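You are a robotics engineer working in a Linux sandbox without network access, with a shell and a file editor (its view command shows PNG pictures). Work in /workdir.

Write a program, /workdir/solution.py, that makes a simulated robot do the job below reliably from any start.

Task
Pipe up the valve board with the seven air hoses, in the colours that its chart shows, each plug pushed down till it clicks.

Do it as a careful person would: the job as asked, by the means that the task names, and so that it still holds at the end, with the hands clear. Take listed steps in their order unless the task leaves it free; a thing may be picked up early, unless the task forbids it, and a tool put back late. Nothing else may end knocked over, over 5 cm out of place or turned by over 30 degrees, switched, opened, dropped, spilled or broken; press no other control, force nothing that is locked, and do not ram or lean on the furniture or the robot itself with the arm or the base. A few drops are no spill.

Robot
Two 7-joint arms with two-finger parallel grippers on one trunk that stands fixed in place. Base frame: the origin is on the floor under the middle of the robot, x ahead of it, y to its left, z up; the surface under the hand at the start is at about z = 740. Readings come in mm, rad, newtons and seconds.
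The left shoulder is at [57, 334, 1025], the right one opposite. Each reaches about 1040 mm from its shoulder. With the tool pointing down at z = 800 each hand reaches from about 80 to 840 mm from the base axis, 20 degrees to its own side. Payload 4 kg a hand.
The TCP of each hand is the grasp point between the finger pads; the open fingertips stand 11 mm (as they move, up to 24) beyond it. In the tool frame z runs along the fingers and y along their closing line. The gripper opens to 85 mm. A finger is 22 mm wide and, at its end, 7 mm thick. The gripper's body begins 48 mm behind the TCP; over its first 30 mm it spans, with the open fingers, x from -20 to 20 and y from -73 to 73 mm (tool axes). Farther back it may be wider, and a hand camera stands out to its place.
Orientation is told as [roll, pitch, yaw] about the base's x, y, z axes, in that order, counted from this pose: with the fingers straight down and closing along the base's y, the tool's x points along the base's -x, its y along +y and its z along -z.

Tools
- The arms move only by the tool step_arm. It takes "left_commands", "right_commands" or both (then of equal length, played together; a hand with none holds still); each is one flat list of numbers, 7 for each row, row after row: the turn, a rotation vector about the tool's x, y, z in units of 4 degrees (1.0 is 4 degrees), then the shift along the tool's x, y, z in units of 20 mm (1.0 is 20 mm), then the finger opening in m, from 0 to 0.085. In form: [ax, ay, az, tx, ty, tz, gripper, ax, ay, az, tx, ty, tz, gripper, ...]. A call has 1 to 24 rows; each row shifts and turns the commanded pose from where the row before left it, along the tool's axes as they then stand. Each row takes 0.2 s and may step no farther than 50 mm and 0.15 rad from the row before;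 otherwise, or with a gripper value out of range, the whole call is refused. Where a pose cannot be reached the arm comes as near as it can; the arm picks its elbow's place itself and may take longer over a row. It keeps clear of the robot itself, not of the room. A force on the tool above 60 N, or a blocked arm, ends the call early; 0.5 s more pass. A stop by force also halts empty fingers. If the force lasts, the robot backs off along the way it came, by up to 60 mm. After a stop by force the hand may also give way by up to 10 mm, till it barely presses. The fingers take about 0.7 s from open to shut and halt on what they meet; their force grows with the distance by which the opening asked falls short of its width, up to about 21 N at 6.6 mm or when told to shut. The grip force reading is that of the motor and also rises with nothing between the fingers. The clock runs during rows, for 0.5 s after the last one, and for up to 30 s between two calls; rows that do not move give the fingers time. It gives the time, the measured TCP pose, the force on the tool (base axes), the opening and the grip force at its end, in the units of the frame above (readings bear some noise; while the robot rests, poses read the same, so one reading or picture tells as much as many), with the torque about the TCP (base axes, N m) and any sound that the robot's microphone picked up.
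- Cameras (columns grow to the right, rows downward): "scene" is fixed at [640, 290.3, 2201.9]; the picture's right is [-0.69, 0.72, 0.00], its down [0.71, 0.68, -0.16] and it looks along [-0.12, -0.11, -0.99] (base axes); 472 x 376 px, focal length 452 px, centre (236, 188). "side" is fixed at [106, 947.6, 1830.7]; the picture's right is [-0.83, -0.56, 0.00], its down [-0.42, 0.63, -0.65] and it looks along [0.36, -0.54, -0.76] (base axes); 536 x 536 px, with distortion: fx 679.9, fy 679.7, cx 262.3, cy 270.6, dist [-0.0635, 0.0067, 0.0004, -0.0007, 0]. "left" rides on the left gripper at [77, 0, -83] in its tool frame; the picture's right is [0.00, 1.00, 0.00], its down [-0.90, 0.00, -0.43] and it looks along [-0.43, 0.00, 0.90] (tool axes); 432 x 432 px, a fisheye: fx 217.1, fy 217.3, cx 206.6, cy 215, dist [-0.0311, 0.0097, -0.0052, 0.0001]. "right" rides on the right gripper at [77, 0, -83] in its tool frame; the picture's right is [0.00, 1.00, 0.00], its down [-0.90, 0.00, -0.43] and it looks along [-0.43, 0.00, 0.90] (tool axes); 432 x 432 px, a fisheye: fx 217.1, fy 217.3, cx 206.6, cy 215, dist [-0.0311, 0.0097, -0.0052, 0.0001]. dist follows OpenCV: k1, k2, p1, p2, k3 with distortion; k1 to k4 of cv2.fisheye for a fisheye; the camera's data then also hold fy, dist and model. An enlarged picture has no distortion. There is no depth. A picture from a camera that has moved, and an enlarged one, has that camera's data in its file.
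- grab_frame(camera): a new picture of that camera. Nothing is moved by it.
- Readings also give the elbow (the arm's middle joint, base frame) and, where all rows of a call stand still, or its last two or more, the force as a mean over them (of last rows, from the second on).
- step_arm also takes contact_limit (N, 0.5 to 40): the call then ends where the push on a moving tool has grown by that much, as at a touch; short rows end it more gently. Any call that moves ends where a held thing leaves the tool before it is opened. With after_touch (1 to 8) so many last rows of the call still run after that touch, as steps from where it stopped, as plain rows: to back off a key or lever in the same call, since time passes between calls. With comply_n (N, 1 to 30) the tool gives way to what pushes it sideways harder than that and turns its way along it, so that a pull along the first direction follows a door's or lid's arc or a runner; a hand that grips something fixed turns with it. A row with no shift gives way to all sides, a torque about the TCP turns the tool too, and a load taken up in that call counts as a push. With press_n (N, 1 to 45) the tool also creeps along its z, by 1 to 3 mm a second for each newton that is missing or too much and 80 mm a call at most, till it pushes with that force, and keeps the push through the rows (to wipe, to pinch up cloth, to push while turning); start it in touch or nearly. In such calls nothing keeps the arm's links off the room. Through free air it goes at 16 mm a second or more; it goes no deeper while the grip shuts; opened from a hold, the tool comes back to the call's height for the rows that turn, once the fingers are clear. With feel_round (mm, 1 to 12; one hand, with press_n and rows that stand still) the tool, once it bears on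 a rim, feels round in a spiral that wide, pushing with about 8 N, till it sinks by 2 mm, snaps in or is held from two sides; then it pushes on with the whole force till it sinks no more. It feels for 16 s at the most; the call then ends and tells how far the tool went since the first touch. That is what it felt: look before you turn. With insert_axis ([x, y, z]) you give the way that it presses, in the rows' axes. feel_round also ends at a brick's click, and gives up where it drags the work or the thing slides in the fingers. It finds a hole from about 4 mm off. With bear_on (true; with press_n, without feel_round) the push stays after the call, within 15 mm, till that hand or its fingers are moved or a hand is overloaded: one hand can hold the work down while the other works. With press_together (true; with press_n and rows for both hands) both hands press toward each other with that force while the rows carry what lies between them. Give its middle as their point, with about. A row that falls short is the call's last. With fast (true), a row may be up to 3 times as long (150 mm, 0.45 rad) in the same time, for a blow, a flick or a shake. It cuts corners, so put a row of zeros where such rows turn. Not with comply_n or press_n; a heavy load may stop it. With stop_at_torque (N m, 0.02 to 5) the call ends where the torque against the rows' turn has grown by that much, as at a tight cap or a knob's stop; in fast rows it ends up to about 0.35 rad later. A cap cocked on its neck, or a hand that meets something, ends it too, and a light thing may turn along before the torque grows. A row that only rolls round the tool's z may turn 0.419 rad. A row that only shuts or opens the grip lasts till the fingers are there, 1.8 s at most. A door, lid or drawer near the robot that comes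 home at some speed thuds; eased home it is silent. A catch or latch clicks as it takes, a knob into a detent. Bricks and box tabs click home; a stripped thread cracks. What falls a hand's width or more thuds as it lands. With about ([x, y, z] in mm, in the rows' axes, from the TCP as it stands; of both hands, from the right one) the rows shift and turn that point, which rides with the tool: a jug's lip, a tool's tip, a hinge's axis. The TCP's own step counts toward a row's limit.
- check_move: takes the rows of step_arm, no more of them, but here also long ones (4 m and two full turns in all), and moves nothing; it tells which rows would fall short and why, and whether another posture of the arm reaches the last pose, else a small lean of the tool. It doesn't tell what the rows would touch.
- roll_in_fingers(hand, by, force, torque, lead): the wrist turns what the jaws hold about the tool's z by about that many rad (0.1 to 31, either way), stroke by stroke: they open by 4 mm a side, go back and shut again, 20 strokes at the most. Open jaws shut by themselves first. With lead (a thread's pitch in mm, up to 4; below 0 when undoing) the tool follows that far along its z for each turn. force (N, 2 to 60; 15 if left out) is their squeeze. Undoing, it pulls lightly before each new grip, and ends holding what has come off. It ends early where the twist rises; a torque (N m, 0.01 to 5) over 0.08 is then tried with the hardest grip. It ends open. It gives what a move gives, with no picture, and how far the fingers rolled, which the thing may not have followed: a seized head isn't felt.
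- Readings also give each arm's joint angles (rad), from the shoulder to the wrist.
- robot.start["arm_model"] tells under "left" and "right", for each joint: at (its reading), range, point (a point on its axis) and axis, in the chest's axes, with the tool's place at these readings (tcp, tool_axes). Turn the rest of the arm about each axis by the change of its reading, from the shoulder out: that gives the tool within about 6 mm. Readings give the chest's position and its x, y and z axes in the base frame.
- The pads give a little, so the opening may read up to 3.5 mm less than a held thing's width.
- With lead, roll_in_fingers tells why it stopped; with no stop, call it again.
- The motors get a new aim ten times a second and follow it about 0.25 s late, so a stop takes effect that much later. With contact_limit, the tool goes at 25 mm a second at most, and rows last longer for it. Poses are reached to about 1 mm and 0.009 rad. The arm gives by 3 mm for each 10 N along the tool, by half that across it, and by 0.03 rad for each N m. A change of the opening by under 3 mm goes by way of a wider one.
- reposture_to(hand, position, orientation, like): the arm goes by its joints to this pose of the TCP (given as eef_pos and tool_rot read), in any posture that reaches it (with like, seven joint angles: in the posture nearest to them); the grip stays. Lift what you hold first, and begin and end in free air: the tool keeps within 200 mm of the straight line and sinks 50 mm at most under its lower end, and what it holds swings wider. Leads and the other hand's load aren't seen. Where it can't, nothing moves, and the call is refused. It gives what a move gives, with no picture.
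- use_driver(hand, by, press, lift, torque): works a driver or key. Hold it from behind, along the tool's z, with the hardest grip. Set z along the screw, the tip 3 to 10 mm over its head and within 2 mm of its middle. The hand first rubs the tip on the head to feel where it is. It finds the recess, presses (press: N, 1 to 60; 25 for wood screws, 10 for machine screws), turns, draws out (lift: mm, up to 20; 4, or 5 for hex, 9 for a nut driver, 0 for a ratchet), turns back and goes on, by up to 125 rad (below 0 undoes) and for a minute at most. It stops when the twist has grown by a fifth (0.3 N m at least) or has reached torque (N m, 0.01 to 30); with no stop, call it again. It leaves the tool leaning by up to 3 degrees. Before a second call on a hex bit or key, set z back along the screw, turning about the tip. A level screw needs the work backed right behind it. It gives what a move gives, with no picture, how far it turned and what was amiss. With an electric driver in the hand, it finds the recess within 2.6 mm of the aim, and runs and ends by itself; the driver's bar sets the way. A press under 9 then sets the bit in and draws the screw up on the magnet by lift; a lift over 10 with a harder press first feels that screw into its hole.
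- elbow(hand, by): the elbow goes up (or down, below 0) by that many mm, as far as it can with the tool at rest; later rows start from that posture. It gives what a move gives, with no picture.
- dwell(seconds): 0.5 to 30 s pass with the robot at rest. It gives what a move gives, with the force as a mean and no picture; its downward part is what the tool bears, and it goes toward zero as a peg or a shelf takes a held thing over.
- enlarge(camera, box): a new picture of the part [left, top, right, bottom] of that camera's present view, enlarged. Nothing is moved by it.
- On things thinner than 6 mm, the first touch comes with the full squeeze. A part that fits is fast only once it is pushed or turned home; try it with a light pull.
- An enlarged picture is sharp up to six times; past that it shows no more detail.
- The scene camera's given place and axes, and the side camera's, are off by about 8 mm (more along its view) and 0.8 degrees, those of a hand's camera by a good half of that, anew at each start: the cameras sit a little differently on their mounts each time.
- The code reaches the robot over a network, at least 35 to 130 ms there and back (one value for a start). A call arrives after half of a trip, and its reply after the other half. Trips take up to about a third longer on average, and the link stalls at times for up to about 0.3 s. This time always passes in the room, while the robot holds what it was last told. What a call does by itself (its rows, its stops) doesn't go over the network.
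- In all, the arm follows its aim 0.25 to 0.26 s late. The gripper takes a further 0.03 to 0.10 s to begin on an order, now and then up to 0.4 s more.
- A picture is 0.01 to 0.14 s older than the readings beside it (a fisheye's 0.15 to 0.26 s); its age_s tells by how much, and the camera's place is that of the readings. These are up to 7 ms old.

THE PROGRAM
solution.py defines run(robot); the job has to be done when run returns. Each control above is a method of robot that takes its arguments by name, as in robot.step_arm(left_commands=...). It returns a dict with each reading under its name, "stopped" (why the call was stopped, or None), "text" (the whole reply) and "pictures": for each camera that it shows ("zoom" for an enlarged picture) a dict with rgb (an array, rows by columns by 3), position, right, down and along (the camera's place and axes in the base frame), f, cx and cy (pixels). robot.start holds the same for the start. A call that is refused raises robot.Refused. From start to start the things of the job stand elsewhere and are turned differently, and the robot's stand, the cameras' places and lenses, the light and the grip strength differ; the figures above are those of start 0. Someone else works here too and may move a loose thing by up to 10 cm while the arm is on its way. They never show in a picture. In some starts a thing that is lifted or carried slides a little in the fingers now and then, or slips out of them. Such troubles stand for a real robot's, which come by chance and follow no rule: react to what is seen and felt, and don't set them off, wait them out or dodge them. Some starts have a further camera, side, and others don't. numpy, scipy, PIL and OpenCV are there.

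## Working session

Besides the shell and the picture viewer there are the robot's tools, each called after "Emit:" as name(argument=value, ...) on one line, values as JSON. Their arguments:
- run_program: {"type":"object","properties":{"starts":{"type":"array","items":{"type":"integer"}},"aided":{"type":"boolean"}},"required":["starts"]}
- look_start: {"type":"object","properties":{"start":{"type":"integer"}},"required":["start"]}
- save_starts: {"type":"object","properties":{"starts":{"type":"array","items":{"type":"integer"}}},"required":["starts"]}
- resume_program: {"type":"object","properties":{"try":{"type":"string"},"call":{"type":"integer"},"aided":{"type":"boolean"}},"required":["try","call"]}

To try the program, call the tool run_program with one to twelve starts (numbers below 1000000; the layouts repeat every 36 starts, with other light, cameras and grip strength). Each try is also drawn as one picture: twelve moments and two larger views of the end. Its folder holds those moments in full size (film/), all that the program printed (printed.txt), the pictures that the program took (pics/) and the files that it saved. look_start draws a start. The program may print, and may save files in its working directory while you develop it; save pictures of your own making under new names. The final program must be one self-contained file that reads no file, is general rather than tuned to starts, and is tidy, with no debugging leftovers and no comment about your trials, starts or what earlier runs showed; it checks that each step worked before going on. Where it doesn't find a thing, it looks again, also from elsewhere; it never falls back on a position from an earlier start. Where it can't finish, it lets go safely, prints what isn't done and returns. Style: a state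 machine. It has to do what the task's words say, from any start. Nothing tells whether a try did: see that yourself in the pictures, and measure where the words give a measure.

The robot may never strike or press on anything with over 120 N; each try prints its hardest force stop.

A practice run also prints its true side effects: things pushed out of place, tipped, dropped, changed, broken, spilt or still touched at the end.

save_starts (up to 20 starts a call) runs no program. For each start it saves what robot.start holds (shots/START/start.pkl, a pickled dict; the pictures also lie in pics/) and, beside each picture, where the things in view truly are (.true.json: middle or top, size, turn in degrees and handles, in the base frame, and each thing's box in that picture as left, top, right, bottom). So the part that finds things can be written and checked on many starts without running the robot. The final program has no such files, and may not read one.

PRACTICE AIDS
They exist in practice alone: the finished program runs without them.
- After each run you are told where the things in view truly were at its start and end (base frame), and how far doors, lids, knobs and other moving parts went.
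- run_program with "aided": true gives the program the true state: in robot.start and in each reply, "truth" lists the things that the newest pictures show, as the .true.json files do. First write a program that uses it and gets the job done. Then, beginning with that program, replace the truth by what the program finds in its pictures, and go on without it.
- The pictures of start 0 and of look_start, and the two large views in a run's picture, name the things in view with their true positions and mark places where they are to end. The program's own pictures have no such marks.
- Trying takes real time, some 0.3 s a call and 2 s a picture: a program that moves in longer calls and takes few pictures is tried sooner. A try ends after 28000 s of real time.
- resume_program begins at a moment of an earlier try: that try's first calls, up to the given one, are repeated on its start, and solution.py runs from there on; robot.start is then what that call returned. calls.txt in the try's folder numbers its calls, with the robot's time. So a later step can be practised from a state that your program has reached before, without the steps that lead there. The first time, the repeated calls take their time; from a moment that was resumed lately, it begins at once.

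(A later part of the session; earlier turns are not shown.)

```bash
cd /workdir && cat src/c_plugs.py src/c_runs.py
```

```text
# A plug, along its axis from the front of its coloured body (its nose).
TIP_LENGTH, TIP_R = 12.0, 4.0
BODY_LENGTH, BODY_R = 28.0, 6.5
FERRULE_LENGTH, FERRULE_R = 7.0, 3.75
HOSE_LENGTH = 350.0
LYING_Z = TABLE_Z + BODY_R
COLOURS = ("red", "blue", "white")


class Plug:
    """A plug's colour, its nose and the direction in which its tip points."""

    def __init__(self, colour, nose, axis, score=0.0):
        self.colour = colour
        self.nose = np.asarray(nose, float)
        self.axis = unit(axis)
        self.score = score

    def at(self, station):
        return self.nose + station * self.axis

    @property
    def middle(self):
        return self.at(-BODY_LENGTH / 2)

    def from_tool(self, q):
        """This plug, given in the frame of a tool at a pose, in the base frame."""
        return Plug(self.colour, q[:3] + tool_axes(q[3:]) @ self.nose, tool_axes(q[3:]) @ self.axis, self.score)

    def to_tool(self, q):
        return Plug(self.colour, (self.nose - q[:3]) @ tool_axes(q[3:]), self.axis @ tool_axes(q[3:]), self.score)

    def shifted(self, by):
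        return Plug(self.colour, self.nose + by, self.axis, self.score)

    def dipped(self, dip):
        axis = unit(self.axis * [1, 1, 0]) * np.cos(dip * DEG) - UP * np.sin(dip * DEG)
        return Plug(self.colour, self.middle + axis * BODY_LENGTH / 2, axis)

    def centred(self):
        """In a tool's frame: as the closing fingers leave it."""
        return Plug(self.colour, self.nose * [1, 0, 1], self.axis * [1, 0, 1])

    def grounded(self, board, eye):
        """In the base frame: moved along its line of sight onto the table or the plate, unless it is well above them."""
        ends = np.array([self.at(station) for station in (TIP_LENGTH, 0, -BODY_LENGTH)])
        gap = np.min(ends[:, 2] - np.array([TIP_R, BODY_R, BODY_R]) * np.cos(self.dip * DEG) - board.floor(ends))
        return self.shifted(-gap * (eye - self.nose) / (eye - self.nose)[2]) if gap < 4 else self

    @property
    def slant(self):
        """In a tool's frame: the angle from the fingers' direction toward the camera."""
        return float(np.degrees(np.arctan2(self.axis[0], self.axis[2])))

    @property
    def dip(self):
        """In the base frame: how far the tip points below the level."""
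        return float(np.degrees(np.arcsin(-self.axis[2])))


def likeness(rgb, colour):
    """How much each pixel looks like a hose colour: 0 for the table, about 1 for a plug."""
    red, green, blue = np.moveaxis(rgb.astype(np.float32), -1, 0)
    if colour == "red":
        return np.maximum(red - np.maximum(green, blue) - 10, 0) / 130
    if colour == "blue":
        return np.maximum(blue - red - 15, 0) / 120
    least, most = np.minimum(np.minimum(red, green), blue), np.maximum(np.maximum(red, green), blue)
    return np.maximum(least - np.maximum(most - least - 20, 0) - 80, 0) / 140


def plug_masks(yaw, cell):
    """Filters about the middle of a plug's body that lies along a yaw: its quarters, and its surroundings."""
    half = int(24 / cell)
    spots = np.dstack(np.mgrid[-half:half + 1, -half:half + 1]) * cell
    along, across = spots @ heading(yaw)[:2], spots @ heading(yaw + 90)[:2]

    def box(a, b, c, d):
        mask = (np.clip(np.minimum(along - a, b - along) / cell + 0.5, 0, 1)
                * np.clip(np.minimum(across - c, d - across) / cell + 0.5, 0, 1))
        return (mask / mask.sum()).astype(np.float32)

    quarters = [box(a, a + 10, c, c + 3) for a in (-12.5, 2.5) for c in (-5.5, 2.5)]
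    flanks = (box(-13, 13, 8, 11) + box(-13, 13, -11, -8)) / 2
    shoulders = sum(box(a, a + 5, c, c + 3) for a in (-21, 16) for c in (-7.5, 4.5)) / 4
    return quarters, 0.6 * flanks + 0.4 * shoulders


def plug_scores(tint, cell, yaws):
    """For a picture of a plane: how much a plug's body shows at each place, and at which of some yaws."""
    scores = []
    for yaw in yaws:
        quarters, round_it = plug_masks(yaw, cell)
        body = np.min([cv2.filter2D(tint, -1, mask) for mask in quarters], axis=0)
        scores.append(body - cv2.filter2D(tint, -1, round_it))
    return np.max(scores, axis=0), np.array(yaws)[np.argmax(scores, axis=0)]


def find_plugs(view, colour, low, high, hidden, z=LYING_Z):
    """Plugs of a colour that lie about level at a height within a box of the base frame, best first."""
    cell = 1.5
    grid = level_grid(low, high, z, cell)
    pixels = view.project(grid)
    best, best_yaw = plug_scores(view.sample(likeness(view.rgb, colour), pixels) * view.shows(pixels), cell, range(0, 180, 10))
    best[hidden(grid)] = 0
    plugs = []
    while best.max() > (0.42 if colour == "white" else 0.25) and len(plugs) < 8:
        i, j = np.unravel_index(best.argmax(), best.shape)
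        middle, axis = grid[i, j], heading(best_yaw[i, j])
        if hose_showing(view, colour, middle, axis) > hose_showing(view, colour, middle, -axis):
            axis = -axis
        plugs.append(Plug(colour, middle + axis * BODY_LENGTH / 2, axis, float(best[i, j])))
        offset = grid - middle
        best[(np.abs(offset @ axis) < 26) & (np.abs(offset @ np.cross(UP, axis)) < 10)] = 0
    return plugs


def hose_showing(view, colour, middle, way):
    """How clearly a hose leaves a plug's body in a direction."""
    tint = likeness(view.rgb, colour)
    across = unit(np.cross(way, view.position - middle))
    run = np.arange(0, 16, 1.0)[:, None]
    lines = np.array([middle + way * (27 + run) + across * (offset + bend * run)
                      for offset in np.arange(-4, 4.1, 1.0) for bend in (-0.3, -0.15, 0, 0.15, 0.3)])
    centre, left, right = (view.sample(tint, view.project(lines + k * across)) for k in (0, -4.5, 4.5))
    return float((centre - (left + right) / 2).mean(axis=1).max())


def body_outline(plug, eye):
    """Points of the edge of a plug's coloured body as seen from an eye, and for each a point just outside."""
    toward = eye - plug.nose
    station = toward @ plug.axis
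    distance = length(toward - station * plug.axis)
    near = unit(toward - station * plug.axis)
    side = np.cross(plug.axis, near)
    points, outward = [], []
    for sign in (-1, 1):
        normal = near * BODY_R / distance + sign * side * np.sqrt(1 - (BODY_R / distance) ** 2)
        for s in np.linspace(2.5, BODY_LENGTH - 2.5, 10):
            points.append(plug.at(-s) + BODY_R * normal)
            outward.append(normal)
    for end, way, metal in ((0, 1, TIP_R), (-BODY_LENGTH, -1, FERRULE_R)):
        face_shows = way * (station - end) > 0
        for across in (-4.9, -4.4, -2.5, -1.2, 0, 1.2, 2.5, 4.4, 4.9):
            radius = metal if face_shows and abs(across) < metal else BODY_R - 0.6
            depth = np.sqrt(radius ** 2 - across ** 2) * (-1 if face_shows and abs(across) > metal else 1)
            points.append(plug.at(end) + across * side + depth * near)
            outward.append(way * plug.axis)
    return np.array(points), np.array(points) + np.array(outward)


def edge_marks(view, tint, plug, reach):
    """For each outline point: the pixel of the picture's edge near it, the edge's normal and its strength."""
    points, outside = body_outline(plug, view.position)
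    pixels = view.project(points)
    normals = unit(view.project(outside) - pixels)
    scale = view.f / length(plug.middle - view.position)
    gap = max(1.0, 0.3 * scale)
    offsets = np.arange(-reach * scale - 1, reach * scale + 1.01, 0.25)
    inner, outer = (view.sample(tint, pixels[:, None] + normals[:, None] * (offsets + k)[:, None]) for k in (-gap, gap))
    drop = np.maximum(inner - outer, 0)
    peak = (drop * (1 - 0.4 * (offsets / offsets[-1]) ** 2)).argmax(axis=1)
    weight = drop ** 3 * (np.abs(offsets - offsets[peak][:, None]) < 1.5 * gap) + 1e-9
    found = pixels + normals * (weight @ offsets / weight.sum(axis=1))[:, None]
    strength = np.clip(drop.max(axis=1) / 0.3, 0, 1) * view.shows(found)
    return found, normals / scale, strength


def fit_plug(views, tints, plug, spread=(20, 20, 20), lean=0.3):
    """Fits a plug to the edges in some views; its score is the least share of its outline that a view confirms."""
    level = unit(np.cross(UP + [1e-3, 0, 0], plug.axis))
    swings = np.array([level, np.cross(plug.axis, level)])

    def moved(x):
        axis = unit(plug.axis + x[3:] @ swings)
        return Plug(plug.colour, plug.middle + x[:3] + axis * BODY_LENGTH / 2, axis)

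    def misses(x, marks):
        return [((view.project(body_outline(moved(x), view.position)[0]) - found) * normals).sum(axis=1)
                for view, (found, normals, _) in zip(views, marks)]

    def errors(x, marks):
        weighted = [miss * strength / 0.15 for miss, (_, _, strength) in zip(misses(x, marks), marks)]
        return np.concatenate(weighted + [x / np.r_[spread, 0.5, lean]])

    x = np.zeros(5)
    for reach in (4.0, 2.5, 1.2, 0.7):
        marks = [edge_marks(view, tint, moved(x), reach) for view, tint in zip(views, tints)]
        x = least_squares(errors, x, args=(marks,), loss="soft_l1", x_scale=[1, 1, 1, 0.05, 0.05], max_nfev=8).x
    fitted = moved(x)
    fitted.score = min(float(np.mean((np.abs(miss) < 0.5) * strength))
                       for miss, (_, _, strength) in zip(misses(x, marks), marks))
    return fitted


def fit_lying(views, guesses, **limits):
    """The best fit of a plug's coloured body, starting from each of some guesses."""
    tints = [cv2.GaussianBlur(likeness(view.rgb, guesses[0].colour), (0, 0), 0.8) for view in views]
    return max((fit_plug(views, tints, guess, **limits) for guess in guesses), key=lambda plug: plug.score)


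class Hose:
    """A loose hose as it lies: its plugs and its middle line from tip to tip."""

    def __init__(self, plugs, line):
        self.plugs = plugs
        self.colour = plugs[0].colour
        self.line = line
        self.weave = []  # where along the line it crosses another hose, whether it is the lower one there, and that hose

    def line_from(self, plug):
        return self.line if plug is self.plugs[0] else self.line[::-1]

    def pinned_at(self):
        """The places where other hoses lie on this one."""
        return [self.line[i] for i, lower, _ in self.weave if lower]

    def burdened(self, plug):
        """Whether another hose lies on a plug or so near behind it that it would be carried off with it."""
        return any(length(place - near) < 3 for place in self.pinned_at() for near in self.line_from(plug)[:18])

    def tangle(self, plug):
        """How often the hose changes between over and under another one, if it is lifted by a plug."""
        weave = sorted(self.weave, key=lambda crossing: crossing[0], reverse=plug is not self.plugs[0])
        under = [False] + [lower for _, lower, _ in weave]
        return sum(a != b for a, b in zip(under, under[1:]))

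    def extra_tangle(self, plug):
        """How much more tangled the lift by a plug is than the best one for this hose or one that it crosses."""
        hoses = [self] + [other for _, _, other in self.weave]
        return self.tangle(plug) ** 2 - min(hose.tangle(end) for hose in hoses for end in hose.plugs) ** 2


def ridge(view, tint, points, ways):
    """How much a tint shows a hose that runs through points in level directions."""
    across = np.cross(UP, ways)
    spots = np.array([points + along * ways + aside * across for along in (-1.5, 1.5) for aside in (0, -4.5, 4.5)])
    middle, left, right = view.sample(tint, view.project(spots)).reshape(2, 3, -1).mean(axis=0)
    return np.clip(middle - 0.7 * np.minimum(left, right) - 0.3 * np.maximum(left, right), -0.1, 0.4)


def trace_hose(view, tint, plug, others):
    """Follows the hose from a lying plug; gives its middle line, and the plug at its far end or None."""
    step, bends = 5.0, np.arange(-27, 27.1, 4.5) * DEG
    start = np.r_[plug.at(-BODY_LENGTH - FERRULE_LENGTH)[:2], TABLE_Z + 4]
    lines, angles, scores = start[None, None], np.array([azimuth(-plug.axis) * DEG]), np.zeros(1)
    ends = [(-np.inf, None, None)]
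    for count in range(int(HOSE_LENGTH / step) + 3):
        parents, turned = np.repeat(np.arange(len(angles)), len(bends)), np.tile(bends, len(angles))
        angles = angles[parents] + turned
        ways = np.c_[np.cos(angles), np.sin(angles), np.zeros(len(angles))]
        points = lines[parents, -1] + step * ways
        scores = scores[parents] + ridge(view, tint, points - step / 2 * ways, ways) - 0.5 * turned ** 2
        order = np.argsort(-scores)
        cells = np.round(np.c_[points[order, :2] / 1.5, angles[order] / (7 * DEG)]) @ [1e6, 1e3, 1]
        kept = order[np.sort(np.unique(cells, return_index=True)[1])[:500]]
        lines, angles, scores = np.concatenate([lines[parents[kept]], points[kept, None]], axis=1), angles[kept], scores[kept]
        for other in others if count * step > HOSE_LENGTH - 35 else ():
            misses = np.linalg.norm((lines[:, -1] - other.at(-BODY_LENGTH - FERRULE_LENGTH))[:, :2], axis=1)
            for i in np.flatnonzero((misses < 5) & (ways[kept] @ other.axis > 0.8))[:1]:
                ends.append((scores[i] / count, lines[i], other))
    score, line, other = max(ends, key=lambda end: end[0])
    return (line, other) if score > 0.6 * scores[0] / count else (lines[0], None)


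def find_hoses(view, plugs):
    """Pairs lying plugs by the hoses between them."""
    tints = {colour: likeness(view.rgb, colour) for colour in COLOURS}
    plugs, hoses = sorted(plugs, key=lambda plug: -plug.score), []
    stations = np.arange(TIP_LENGTH, -BODY_LENGTH - 5, -5)
    while plugs:
        plug = plugs.pop(0)
        line, mate = trace_hose(view, tints[plug.colour], plug, [other for other in plugs if other.colour == plug.colour])
        line = [*map(plug.at, stations), *line]
        if mate:
            plugs.remove(mate)
            line += map(mate.at, stations[::-1])
        hoses.append(Hose([plug, mate] if mate else [plug], np.array(line)))
    return hoses


def crossings(a, b):
    """The places along two lines, as pairs of indices, where they cross."""
    one, other = np.diff(a.line, axis=0)[:, None], np.diff(b.line, axis=0)[None]
    offset = b.line[None, :-1] - a.line[:-1, None]
    area = np.cross(one, other)[..., 2] + 1e-9
    s, t = np.cross(offset, other)[..., 2] / area, np.cross(offset, one)[..., 2] / area
    return np.argwhere((s >= 0) & (s < 1) & (t >= 0) & (t < 1))


def unbroken(view, hose, index):
    """Near a place along a hose: the least share of its colour that shows, which is small where another lies on it."""
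    first = max(index - 2, 0)
    part = hose.line[first:index + 4]
    steps = np.arange(0, len(part) - 1, 0.1)
    points = np.column_stack([np.interp(steps, range(len(part)), column) for column in part.T])
    across = unit(np.cross(UP, np.gradient(points, axis=0)))
    tint = cv2.GaussianBlur(likeness(view.rgb, hose.colour), (0, 0), 1.5)
    strip = view.sample(tint, view.project(points + np.arange(-4, 4.1, 0.5)[:, None, None] * across))
    best = strip[:, 0]
    for column in strip.T[1:]:
        best = np.minimum(np.maximum(np.maximum(np.r_[best[1:], 0], np.r_[0, best[:-1]]), best), column)
    return float(best.max() / max(np.median(strip.max(axis=0)), 0.1))
```

```bash
cd /workdir && cat src/d_arms.py src/e_plan.py
```

```text
class Trouble(Exception):
    """A step did not work."""


class Linkage:
    """One arm's joints."""

    def __init__(self, start, hand):
        model, chest, axes = start["arm_model"][hand], np.array(start["chest position"]), np.array(start["chest axes"])
        self.zero = np.array(model["at"])
        self.points = chest + np.vstack([model["point"], model["tcp"]]) @ axes
        self.axes = np.vstack([model["axis"], model["tool_axes"]]) @ axes
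        self.shoulder, self.side = self.points[1], SIDE[hand]

    def placed(self, joints):
        """Points on the seven joints and the TCP; the joints' axes and the tool's."""
        points, axes = self.points.copy(), self.axes.copy()
        for i, change in enumerate(joints - self.zero):
            rotation = turn(axes[i] * change)
            points[i:] = (points[i:] - points[i]) @ rotation.T + points[i]
            axes[i:] = axes[i:] @ rotation.T
        return points, axes

    def follow(self, joints, q):
        """The joints after the least change that reaches a near pose."""
        for _ in range(3):
            points, axes = self.placed(joints)
            rates = np.r_[np.cross(axes[:7], points[7] - points[:7]).T / 1000, axes[:7].T]
            miss = np.r_[(q[:3] - points[7]) / 1000, turn_vector(tool_axes(q[3:]) @ axes[7:])]
            joints = joints + rates.T @ np.linalg.solve(rates @ rates.T + 1e-4 * np.eye(6), miss)
        return joints

    def plain(self, q):
        """About the joints that reach a pose with the elbow straight up."""
        to_wrist = wrist(q) - self.shoulder
        span, ahead = np.clip(length(to_wrist), 200, REACH), unit(to_wrist * [1, 1, 0])
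        lean = np.arccos(unit(to_wrist)[2]) - np.arccos((span ** 2 + UPPER_ARM ** 2 - FOREARM ** 2) / (2 * span * UPPER_ARM))
        bend = np.arccos((span ** 2 - UPPER_ARM ** 2 - FOREARM ** 2) / (2 * UPPER_ARM * FOREARM))
        along, left = ahead * np.sin(lean + bend) + UP * np.cos(lean + bend), np.cross(UP, ahead)
        hand = np.array([np.cross(left, along), left, along]) @ tool_axes(q[3:]) * [-1, -1, 1]
        twist, fold, spin = np.arctan2(hand[1, 2], hand[0, 2]), np.arccos(hand[2, 2]), np.arctan2(hand[2, 1], -hand[2, 0])
        return np.array([-self.side * azimuth(ahead) * DEG, lean, 0, bend, self.side * twist, fold, self.side * spin])

    def line(self, joints):
        """Points along the middle of the arm."""
        points = self.placed(joints)[0]
        corners = points[1], points[3], points[5], (points[5] + points[7]) / 2
        return np.vstack([np.linspace(a, b, 6) for a, b in zip(corners, corners[1:])])


class Arms:
    """Moves the two hands through poses [x, y, z, roll, pitch, yaw], with the yaw counted on past a half turn."""

    def __init__(self, robot):
        self.robot = robot
        self.reading = robot.start
        self.aim = {hand: np.zeros(6) for hand in HANDS}
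        self.grip = {hand: 85.0 for hand in HANDS}
        self.mount = {hand: (CAMERA_AT, CAMERA_AXES) for hand in HANDS}
        self.linkage = {hand: Linkage(robot.start, hand) for hand in HANDS}
        self.shoulder = {hand: self.linkage[hand].shoulder for hand in HANDS}
        self.heard = ""
        self.steady = True
        self.wall_y = -np.inf
        for hand in HANDS:
            self.take_bearings(hand)

    def note(self, *words):
        pass

    def take_bearings(self, hand):
        """Takes the measured pose as the aim, its yaw on the turn that the last joint stands in."""
        q = self.measured(hand)
        self.aim[hand][5] = self.bearing(hand, q) + SIDE[hand] * (180 - self.joints(hand)[6] / DEG)
        self.aim[hand] = self.measured(hand)

    def bearing(self, hand, q):
        return azimuth(wrist(q) - self.shoulder[hand])

    def wound(self, hand, q):
        """How far into its turn the last joint stands at a pose: it goes from 5 to 355 degrees."""
        return SIDE[hand] * (q[5] - self.bearing(hand, q))

    def unwound(self, hand, q):
        """The same pose with its yaw on the turn that the last joint can reach."""
        return np.r_[q[:5], q[5] - SIDE[hand] * 360 * (self.wound(hand, q) // 360)]

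    def measured(self, hand):
        return on_turn(np.r_[self.reading[hand + "_eef_pos"], np.degrees(self.reading[hand + "_tool_rot"])], self.aim[hand][5])

    def point(self, hand, tool_point):
        q = self.measured(hand)
        return q[:3] + tool_axes(q[3:]) @ tool_point

    def opening(self, hand):
        return self.reading[hand + "_opening"]

    def force(self, hand):
        return np.array(self.reading[hand + "_wrist_force"])

    def tracks(self, ways, speed):
        """Rows of poses along the hands' waypoints, which they pass together, easing in and out."""
        ways = {hand: np.vstack([self.aim[hand], way]) for hand, way in ways.items()}
        rows = {}
        for hand, way in ways.items():
            step = np.diff(way, axis=0)
            turned = np.hypot(np.abs(step[:, 3]) + np.abs(step[:, 5]), step[:, 4])
            rows[hand] = np.maximum(np.linalg.norm(step[:, :3], axis=1) / (0.2 * speed), turned / 8)
        marks = np.r_[0, np.cumsum(np.max(list(rows.values()), axis=0) + 1e-6)]
        longest = marks[-1]
        pace = np.ones(int(np.ceil(longest + (1.1 if longest > 2 else 0))))
        if longest > 2:
            pace[[0, -1]] = 0.5, 0.4
        share = np.cumsum(pace) / pace.sum()
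        return {hand: np.column_stack([np.interp(share * longest, marks, column) for column in way.T])
                for hand, way in ways.items()}

    def commands(self, tracks):
        commands = {}
        for hand, track in tracks.items():
            rows = []
            for a, b in zip(np.vstack([self.aim[hand], track]), track):
                axes = tool_axes(a[3:])
                rows += [*turn_vector(axes.T @ tool_axes(b[3:])) / (4 * DEG), *(b[:3] - a[:3]) @ axes / 20, self.grip[hand] / 1000]
            commands[hand + "_commands"] = [float(value) for value in rows]
        return commands

    def move(self, speed=230.0, options=None, **ways):
        """Follows the waypoints; tells whether the hands got to their ends."""
        tracks = self.tracks(ways, speed)
        self.heard, self.steady = "", False
        for first in range(0, len(next(iter(tracks.values()))), 24):
            part = {hand: track[first:first + 24] for hand, track in tracks.items()}
            try:
                self.reading = self.robot.step_arm(**self.commands(part), **(options or {}))
            except self.robot.Refused as refusal:
                raise Trouble("a move was refused: %s" % refusal)
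            self.heard += " ".join(line for line in self.reading["text"].splitlines() if "heard" in line)
            cut_short = bool(self.reading["stopped"]) or "out of reach" in self.reading["text"]
            for hand, track in part.items():
                self.aim[hand] = track[-1]
                if cut_short:
                    self.take_bearings(hand)
            if cut_short:
                return False
        return True

    def go(self, speed=230.0, options=None, **ways):
        if not self.move(speed, options, **ways):
            raise Trouble("a hand was stopped on its way: " + (self.reading["stopped"] or "out of reach"))

    def settle(self, hand, q, within=0.6):
        """Steps off what a move has left between the tool and a pose."""
        for _ in range(2):
            miss = self.measured(hand) - q
            if length(miss[:3]) < within and length(miss[3:]) < 0.6:
                break
            self.aim[hand] = self.measured(hand)
            self.go(**{hand: q})

    def feel_down(self, hand, force, radius):
        """Presses the tool straight down and feels round for a hole."""
        down = -UP @ tool_axes(self.aim[hand][3:])
        self.move(options={"press_n": force, "feel_round": radius, "insert_axis": down.tolist()}, **{hand: self.aim[hand]})
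        self.take_bearings(hand)

    def set_grip(self, hand, opening):
        self.grip[hand] = opening
        self.move(**{hand: self.aim[hand]})

    def joints(self, hand):
        return np.array(self.reading[hand + "_joint angles"])

    def swing(self, hand, q):
        """Goes through free air to a pose by the joints, ending with the elbow up; where that is refused, by rows."""
        like = self.linkage[hand].follow(self.linkage[hand].plain(q), q)
        if np.abs(like - self.joints(hand)).max() < 0.03:
            return
        self.steady = False
        try:
            self.reading = self.robot.reposture_to(hand=hand, position=q[:3].tolist(), like=like.tolist(),
                                                   orientation=(((q[3:] + 180) % 360 - 180) * DEG).tolist())
        except self.robot.Refused as refusal:
            self.note("refused", hand, q, refusal)
            self.go(160, **{hand: [self.drawn_in(hand, step) for step in np.linspace(self.aim[hand], q, 7)[1:]]})
        self.take_bearings(hand)
        if self.reading["stopped"] or length(self.aim[hand][:3] - q[:3]) > 20:
            raise Trouble("the %s arm did not get to its pose" % hand)

    def travel(self, hand, q, height):
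        """Rises to a height, crosses over, by the joints where the hand turns far, and comes down to a pose."""
        start, end = (self.drawn_in(hand, at_height(p, max(p[2], height))) for p in (self.aim[hand], q))
        if length(end[3:] - start[3:]) < 35:
            return self.go(**{hand: [start, end, q]})
        if start[2] > self.aim[hand][2] + 5:
            self.go(**{hand: start})
        self.swing(hand, end)
        if end[2] > q[2]:
            self.go(**{hand: q})

    def part(self):
        """Moves the hands apart where the arms have come too near each other; a low hand goes no lower."""
        a, b = (self.linkage[hand].line(self.joints(hand)) for hand in HANDS)
        i, j = np.unravel_index(np.linalg.norm(a[:, None] - b, axis=2).argmin(), (len(a), len(b)))
        for hand in sorted(HANDS, key=lambda hand: -self.aim[hand][2]):
            q = shifted(self.aim[hand], 45 * SIDE[hand] * unit(a[i] - b[j]))
            self.move(100, **{hand: self.drawn_in(hand, at_height(q, max(q[2], min(self.aim[hand][2], 1000))))})

    def wait(self, seconds):
        self.reading, self.steady = self.robot.dwell(seconds=seconds), True

    def look(self, hand, point=None, half=50):
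        """The hand camera's whole picture, or the enlarged part of it round a point, once the arms are at rest."""
        if not self.steady:
            self.wait(0.5)
        if point is None:
            picture = self.robot.grab_frame(camera=hand)["pictures"][hand]
        else:
            whole = View(self.robot.start["pictures"][hand], np.zeros(3))
            q = self.measured(hand)
            whole.position, whole.axes = self.point(hand, self.mount[hand][0]), tool_axes(q[3:]) @ self.mount[hand][1]
            u, v = np.clip(whole.project(point), half, np.array(whole.rgb.shape[1::-1]) - half).astype(int).tolist()
            picture = self.robot.enlarge(camera=hand, box=[u - half, v - half, u + half, v + half])["pictures"]["zoom"]
        return View(picture, self.reading[hand + "_eef_pos"], self.mount[hand])

    def stretch(self, hand, q):
        """Distance from shoulder to wrist at a pose."""
        return length(wrist(q) - self.shoulder[hand])

    def drawn_in(self, hand, q):
        """The pose, shifted off the wall and toward the shoulder as far as the wrist's size and the arm's length ask."""
        toward = unit((self.shoulder[hand] - q[:3]) * [1, 1, 0])
        for step in range(0, 400, 5):
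            nearer = shifted(q, step * toward)
            nearer[1] += max(self.wall_y + WRIST_ROOM - wrist(nearer)[1], 0)
            if self.stretch(hand, nearer) < REACH - 8 or length((self.shoulder[hand] - nearer[:3])[:2]) < 200:
                break
        return nearer


# Ways to hold a plug, as its place in the tool frame.
FINGER_END = 24.0
BY_BODY = Plug(None, (14, 0, FINGER_END - 6), (1, 0, 0))  # from above, to lift it off the table
SLANTED = Plug(None, (8.1, 0, FINGER_END + 9.2), (0.5, 0, 0.866))  # in the air, to push it in
TRAVEL_Z = 985.0  # an empty hand on its way over the board
HANGING_Z = 1270.0  # a hand from which a hose hangs clear of the board
CROSSING_Z = 970.0  # a plug's nose on its way over the hoses that are plugged in

# The station is where a plug hangs to be taken. Its nose and the hands' yaws there, for the left hand at the valve:
STATION = np.array([485.0, 30.0, 945.0])
VALVE_YAW, CYLINDER_YAW = 280.0, 15.0
HOISTED = 55.0  # how much higher the plug hangs while the other hand notes what lies behind the station
HOLDING_PITCH = 55.0  # of a hand that holds a plug by its body, so that the hose leaves it downward without a kink

# The hand in the tool frame: the corners of its half-open fingertips, and balls as x, y, z and radius.
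FINGER_CORNERS = np.array([(x, y, FINGER_END) for x in (-11, 11) for y in (-17, 17)])
HAND_BALLS = np.array([(0, 9, 12, 10), (0, -9, 12, 10), (0, 20, -12, 13), (0, -20, -12, 13), (0, 30, -38, 16),
                       (0, -30, -38, 16), (0, 25, -65, 24), (0, -25, -65, 24), (0, 0, -105, 44), (77, 0, -90, 20),
                       (-45, 0, -120, 18), (0, 0, -160, 48), (60, 25, -180, 25), (60, -25, -180, 25),
                       (0, 0, -230, 48), (0, 0, -310, 62)], float)

# What stands about, as boxes in the board's frame: the valves, the air block and cylinders, the bin, the tools, the wall.
BOXES = np.array([[(-30, -165, 700), (45, 180, 790)], [(-147, 132, 700), (-101, 178, 797)],
                  [(-225, 65, 700), (-85, 95, 799)], [(-205, -35, 700), (-85, -5, 799)],
                  [(-185, -135, 700), (-85, -105, 799)], [(115, 400, 700), (400, 700, 875)],
                  [(105, -700, 700), (400, -230, 860)], [(-900, -900, 0), (400, WALL_Y, 3000)]], float)


def hand_balls(q):
    return q[:3] + HAND_BALLS[:, :3] @ tool_axes(q[3:]).T


def hands_gap(a, b):
    """The least distance between two hands at their poses."""
    distances = np.linalg.norm(hand_balls(a)[:, None] - hand_balls(b), axis=2)
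    return float((distances - HAND_BALLS[:, 3] - HAND_BALLS[:, 3:]).min())


def upright_pose(held, nose, yaw):
    """The pose that puts a held plug's nose at a point, its tip straight down."""
    return pose(nose, -held.slant, yaw, held.nose)


def dangling(held, q):
    """The plug at the other end of the hose, where it hangs from a plug that a hand holds at a pose."""
    plug, dips = held.from_tool(q), (-90, -45, 0, 40, 90)
    behind, below = np.interp(plug.dip, dips, (0, 45, 70, 70, 44)), np.interp(plug.dip, dips, (412, 400, 368, 335, 308))
    return Plug(plug.colour, plug.at(-11.5) + np.sign(held.slant) * behind * heading(q[5]) - below * UP, -UP)


def viewing_poses(plug, yaw):
    """Two poses side by side from which a hand sees a hanging plug clear of its fingers."""
    return [pose(plug.nose + 125 * UP - 80 * heading(yaw) + aside * heading(yaw + 90), -40, yaw) for aside in (-60, 60)]


def taking_pose(plug, yaw, slant):
    """The pose near a yaw that has a hanging plug between the fingertips at a slant, leaning with it."""
    lean = np.clip(np.arctan2(plug.axis @ heading(yaw), -plug.axis[2]) / DEG, -25, 25)
    roll = np.clip(np.arcsin(plug.axis @ heading(yaw + 90)), -0.35, 0.35)
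    axes = turn(heading(yaw) * roll) @ tool_axes([0, -slant - lean, yaw])
    return pose_of(plug.at(-10) - axes @ SLANTED.at(-10), axes, yaw)


def way_in(q):
    """The poses by which the open fingers come to a hanging plug."""
    near = shifted(drawn_back(q, 40), -15 * heading(q[5]))
    return [shifted(near, 30 * UP - 30 * heading(q[5])), near, q]


def rolled(q, start, end, share):
    """A pose with the axes that a hand has on its way between two poses half a turn apart, rolling about its fingers."""
    roll = np.array([0, 0, -np.sign(end[5] - start[5]) * np.pi])
    first, last = tool_axes(start[3:]), tool_axes(end[3:]) @ turn(-roll)
    return pose_of(q[:3], first @ turn(share * turn_vector(first.T @ last)) @ turn(share * roll), q[5])


class Planner:
    """Chooses poses that the arms reach and that keep the hands clear of the things on the table."""

    def __init__(self, arms, board, seated):
        self.arms = arms
        self.board = board
        self.seated = seated
        self.chart_edge = {1: 60.0, -1: 60.0}

    def note_chart(self, view, side):
        """Notes how near the chart's foot comes to the hoses on one side of the board."""
        spots = level_grid((30, min(205 * side, 360 * side)), (170, max(205 * side, 360 * side)), TABLE_Z, 2.0)
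        light = view.sample(likeness(view.rgb, "white"), view.project(self.board.to_base(spots))) > 0.4
        wide = cv2.morphologyEx(light.astype(np.uint8), cv2.MORPH_OPEN, np.ones((10, 10), np.uint8)) > 0
        self.chart_edge[side] = float(np.clip(spots[wide][:, 0].min(initial=150), 50, 150))

    def room(self, q):
        """The least distance from the hand at a pose to anything but the table and the hoses."""
        centres = self.board.to_board(hand_balls(q))
        boxes = np.array([*BOXES, *(np.add(PORTS[port], [(-6, -6, 0), (6, 6, 45)]) for port in self.seated)])
        outside = np.maximum(np.maximum(boxes[:, 0] - centres[:, None], centres[:, None] - boxes[:, 1]), 0)
        gaps = np.linalg.norm(outside, axis=2).min(axis=1)
        x, y, z = centres.T
        edge = np.where(np.abs(y) < 200, 60, np.where(y > 0, self.chart_edge[1], self.chart_edge[-1]))
        chart = np.max([0.87 * (edge - x) + 0.5 * (z - TABLE_Z), np.abs(y) - 360, z - 1010], axis=0)
        return float((np.minimum(gaps, chart) - HAND_BALLS[:, 3]).min())

    def crowding(self, q):
        """How deep the hand at a pose reaches into the arches of the hoses that are plugged in."""
        angles = np.linspace(0.3, np.pi - 0.3, 9)[:, None]
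        arches = [np.add(PORTS[a], np.subtract(PORTS[b], PORTS[a]) * (1 - np.cos(angles)) / 2) + UP * (35 + 70 * np.sin(angles))
                  for a, b, _, _ in CHART if a in self.seated and b in self.seated]
        centres = self.board.to_board(hand_balls(q))
        return sum(max(20 - (np.linalg.norm(arch[:, None] - centres, axis=2) - HAND_BALLS[:, 3]).min(), 0) for arch in arches)

    def strain(self, hand, q):
        """Zero for an easy pose, growing as the arm nears its length, the end of a joint or a dead point."""
        span = self.arms.stretch(hand, q)
        _, lean, _, _, twist, fold, spin = self.arms.linkage[hand].plain(q) / DEG
        if not 300 < span < REACH or not 8 < self.arms.wound(hand, q) < 352 or fold > 113 or max(abs(twist), abs(spin)) > 172:
            return np.inf
        return (max(span - 660, 0) + max(400 - span, 0) + 3 * max(abs(spin) - 150, 0) + 3 * max(fold - 95, 0)
                + 3 * max(25 - fold, 0) + 8 * max(16 - lean, 0))

    def meeting(self, hand, q, other_q):
        """Zero while the two arms and hands at their poses keep well apart, growing as they near each other."""
        linkages = self.arms.linkage[hand], self.arms.linkage[OTHER[hand]]
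        a, b = (linkage.line(linkage.plain(p)) for linkage, p in zip(linkages, (q, other_q)))
        return 1.5 * max(215 - np.linalg.norm(a[:, None] - b, axis=2).min(), 0) + 5 * max(35 - hands_gap(q, other_q), 0)

    def grasp_pose(self, hand, plug, roll):
        """The pose in which a hand has a lying plug by its body."""
        askew = np.clip(plug.dip, -10, 24)
        q = pose(plug.nose, askew - plug.dip, azimuth(-plug.axis), BY_BODY.nose + [0.08 * abs(askew), 0, 0], roll)
        corners = q[:3] + FINGER_CORNERS @ tool_axes(q[3:]).T
        q[2] += max(np.max(self.board.floor(corners) + 0.8 - corners[:, 2]), 0)
        q = self.arms.unwound(hand, q)
        wound = self.arms.wound(hand, q)
        q[5] += SIDE[hand] * (np.clip(wound, 14, 346) - wound)
        return q

    def best_grasp(self, hand, plug):
        """The cost and the roll of the best way to take a lying plug."""
        options = []
        for roll in (0, 5, -5, 10, -10, 14, -14):
            q = self.grasp_pose(hand, plug, roll)
            room = self.room(q)
            cost = 0.5 * self.strain(hand, shifted(q, 25 * UP)) + 4 * abs(roll) + 5 * max(12 - room, 0)
            options.append((cost if room > -3 else np.inf, roll))
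        return min(options)

    def best_hoist(self, hand, q):
        """An easy pose like a given one, turned a little or nearer to the robot, to lift a hose straight up to."""
        options = []
        for turned, back, inward in itertools.product((0, 15, 30, 45, 60), (0, 50, 100, 150), (0, 30, 60)):
            other = self.arms.drawn_in(hand, q + [-back, -SIDE[hand] * inward, 0, 0, 0, SIDE[hand] * turned])
            options.append((self.strain(hand, other) + 0.5 * turned + length((other - q)[:2] * [0.5, 1.5]), other))
        return min(options, key=lambda option: option[0])[1]

    def best_insertion(self, hand, held, port, liked, shunned, other_q=None):
        """The yaw at which a hand best stands at a port: near one that is liked, away from those that are shunned."""
        options = []
        for turned in range(-100, 101, 10):
            q = upright_pose(held, self.board.port(port), liked + turned)
            above = shifted(q, (CROSSING_Z - PORTS[port][2]) * UP)
            strain = max(self.strain(hand, q), self.strain(hand, drawn_back(q, 70)), self.strain(hand, above))
            strain += 0 if other_q is None else self.meeting(hand, drawn_back(above, 40), other_q)
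            room = min(self.room(q), self.room(drawn_back(q, 70)))
            options.append((0.5 * strain + turned ** 2 / 80 + 10 * max(6 - room, 0) + self.crowding(q)
                            + sum(40 for yaw in shunned if abs(yaw - q[5]) < 25), q[5]))
        cost, yaw = min(options)
        if cost == np.inf:
            raise Trouble("the %s hand does not reach %s" % (hand, port))
        return yaw

    def best_escort(self, hand, port, yaw):
        """While a hand plugs in at a yaw: the way from its plug to the other one, and the yaw of the hand that holds that up."""
        other, options = OTHER[hand], []
        noses = [self.board.port(port), np.r_[self.board.port(port)[:2], CROSSING_Z]]
        for (back, up), toward, turned in itertools.product(((100, 225), (150, 190), (190, 150)), (10, 25, 40), (0, 15, 30, 45)):
            way = up * UP - back * heading(SIDE[hand] * toward)
            cost = 0.1 * abs(back - 150) + turned ** 2 / 60 + 1.5 * max(angle_between(way * [1, 1, 0], heading(yaw)) - 50, 0)
            for nose in noses:
                q = upright_pose(SLANTED, nose + way, SIDE[hand] * (toward - turned))
                cost += 0.3 * self.strain(other, q) + self.meeting(other, q, upright_pose(SLANTED, nose, yaw))
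            options.append((cost, way, q[5]))
        return min(options, key=lambda option: option[0])[1:]
```

```bash
cd /workdir && ls runs | tail -40 | tr '\n' ' '; echo; grep -l "left the tool" runs/*/notes.txt; for f in $(grep -l "left the tool" runs/*/notes.txt); do echo == $f; grep -B7 -A3 "left the tool" $f | cut -c1-170; done
```

```text
028_start14 028_start15 028_start17 028_start24 028_start26 028_start28 028_start31 028_start7 029_start1 029_start13 029_start15 029_start18 029_start2 029_start26 029_start28 029_start7 030_start2 031_start0 031_start2 031_start25 032_start0 032_start1 032_start18 032_start2 032_start25 032_start26 032_start28 032_start7 033_start41 033_start49 033_start50 033_start51 033_start53 033_start56 033_start59 033_start60 033_start62 033_start63 033_start67 033_start68 
runs/024_start5/notes.txt
runs/029_start28/notes.txt
runs/033_start50/notes.txt
runs/033_start51/notes.txt
== runs/024_start5/notes.txt
 19  40.3   27 first look <blue [608.9 285.1 731.1] az-82 dip14 s0.97>
 21  41.9   28 second look <blue [604.8 280.  743.6] az-87 dip-3 s0.94> | T-e [-1.3 -0.5  2.9] tilt 90/93
 25  47.1   31 down [604.6 292.5 765.8   0.   -0.   92.8] [-0.3 -0.2 -0.1  0.1  0.1  0.3] [-0.1 -0.8  0.3] False
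 27  49.4   33 state decide
 27  49.4   33 state hang
 27  49.4   33 hang left [ 506.5  240.4 1145.7    0.    55.    99.9] 10.0
 28  52.2   36    >> heard: thud
 28  52.2   36    STOP stopped in row 11 (left hand): the held thing left the tool; the commanded pose is now the measured one
 28  52.2   36 TROUBLE a hand was stopped on its way: stopped in row 11 (left hand): the held thing left the tool; the commanded pose is now the measured one
 28  52.2   36 state recover
 29  53.3   37 state decide
 29  53.3   37 state find_plug
== runs/029_start28/notes.txt
263 454.4  597 survey left {1: 150.0, -1: 76.0} [('white', 2, 'OOOO'), ('blue', 2, ''), ('red', 2, 'UUUU')]
263 454.4  597 way 62 <white [527.1 324.5 746.5] az-20 dip0 s0.95> left 0
263 454.4  597 line 1B left 270 10 [-114.9  -96.4  190. ]
263 454.4  597 state pick
265 460.4  600 first look <white [527.  324.9 748.6] az-25 dip-4 s0.91>
267 462.1  603 second look <white [526.6 324.9 748.3] az-24 dip-4 s0.86>
270 465.2  606 down [513.6 330.7 766.3   0.   -0.  156. ] [ 0.6  0.3 10.4  0.1  0.3  0.1] [ 0.2 -0.5  1.6] True
271 466.6  607    STOP stopped in row 1 (left hand): the held thing left the tool; the commanded pose is now the measured one
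271 466.6  607 TROUBLE the left hand has no plug in its fingers
271 466.6  607 state recover
273 469.4  610 state decide
== runs/033_start50/notes.txt
276 419.2  483 expected <white [485.  30. 945.] az-180 dip90 s0.00>
276 419.2  483 taker sees <white [488.7  35.7 942.8] az-39 dip87 s0.60>
276 419.2  483 state grip_hanging
281 426.1  490 in hand right expected <white [ 7.9 -0.  32.8] az0 dip-58 sl32 s0.00>
281 426.1  490 in hand right taken <white [ 7.8  0.  33. ] az0 dip-60 sl30 s0.67>
282 427.5  491 state decide
282 427.5  491 state change_places
283 432.1  500    STOP stopped in row 21 (right hand): the held thing left the tool; the commanded pose is now the measured one
283 432.1  500 TROUBLE a hand was stopped on its way: stopped in row 21 (right hand): the held thing left the tool; the commanded pose is now the measured one
283 432.1  500 state recover
285 434.8  502 state decide
285 434.8  502 state hang
== runs/033_start51/notes.txt
434 658.7  849 taker sees <blue [466.6 -46.7 939.6] az-28 dip87 s0.65>
434 658.7  849 state grip_hanging
441 667.5  859 in hand right expected <blue [ 8.1  0.  32.5] az0 dip-58 sl32 s0.00>
441 667.5  859 in hand right taken <blue [ 8.2 -0.  32.4] az0 dip-57 sl33 s0.76>
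442 668.9  860 state decide
442 668.9  860 state bring_to_valve
442 668.9  860 line 3A right -280 -10 [-114.9   96.4  190. ]
443 672.0  866    STOP stopped in row 12 (right hand): the held thing left the tool; the commanded pose is now the measured one
443 672.0  866 TROUBLE a hand was stopped on its way: stopped in row 12 (right hand): the held thing left the tool; the commanded pose is now the measured one
443 672.0  866 state recover
445 674.5  872 state decide
445 674.5  872 state hang
```

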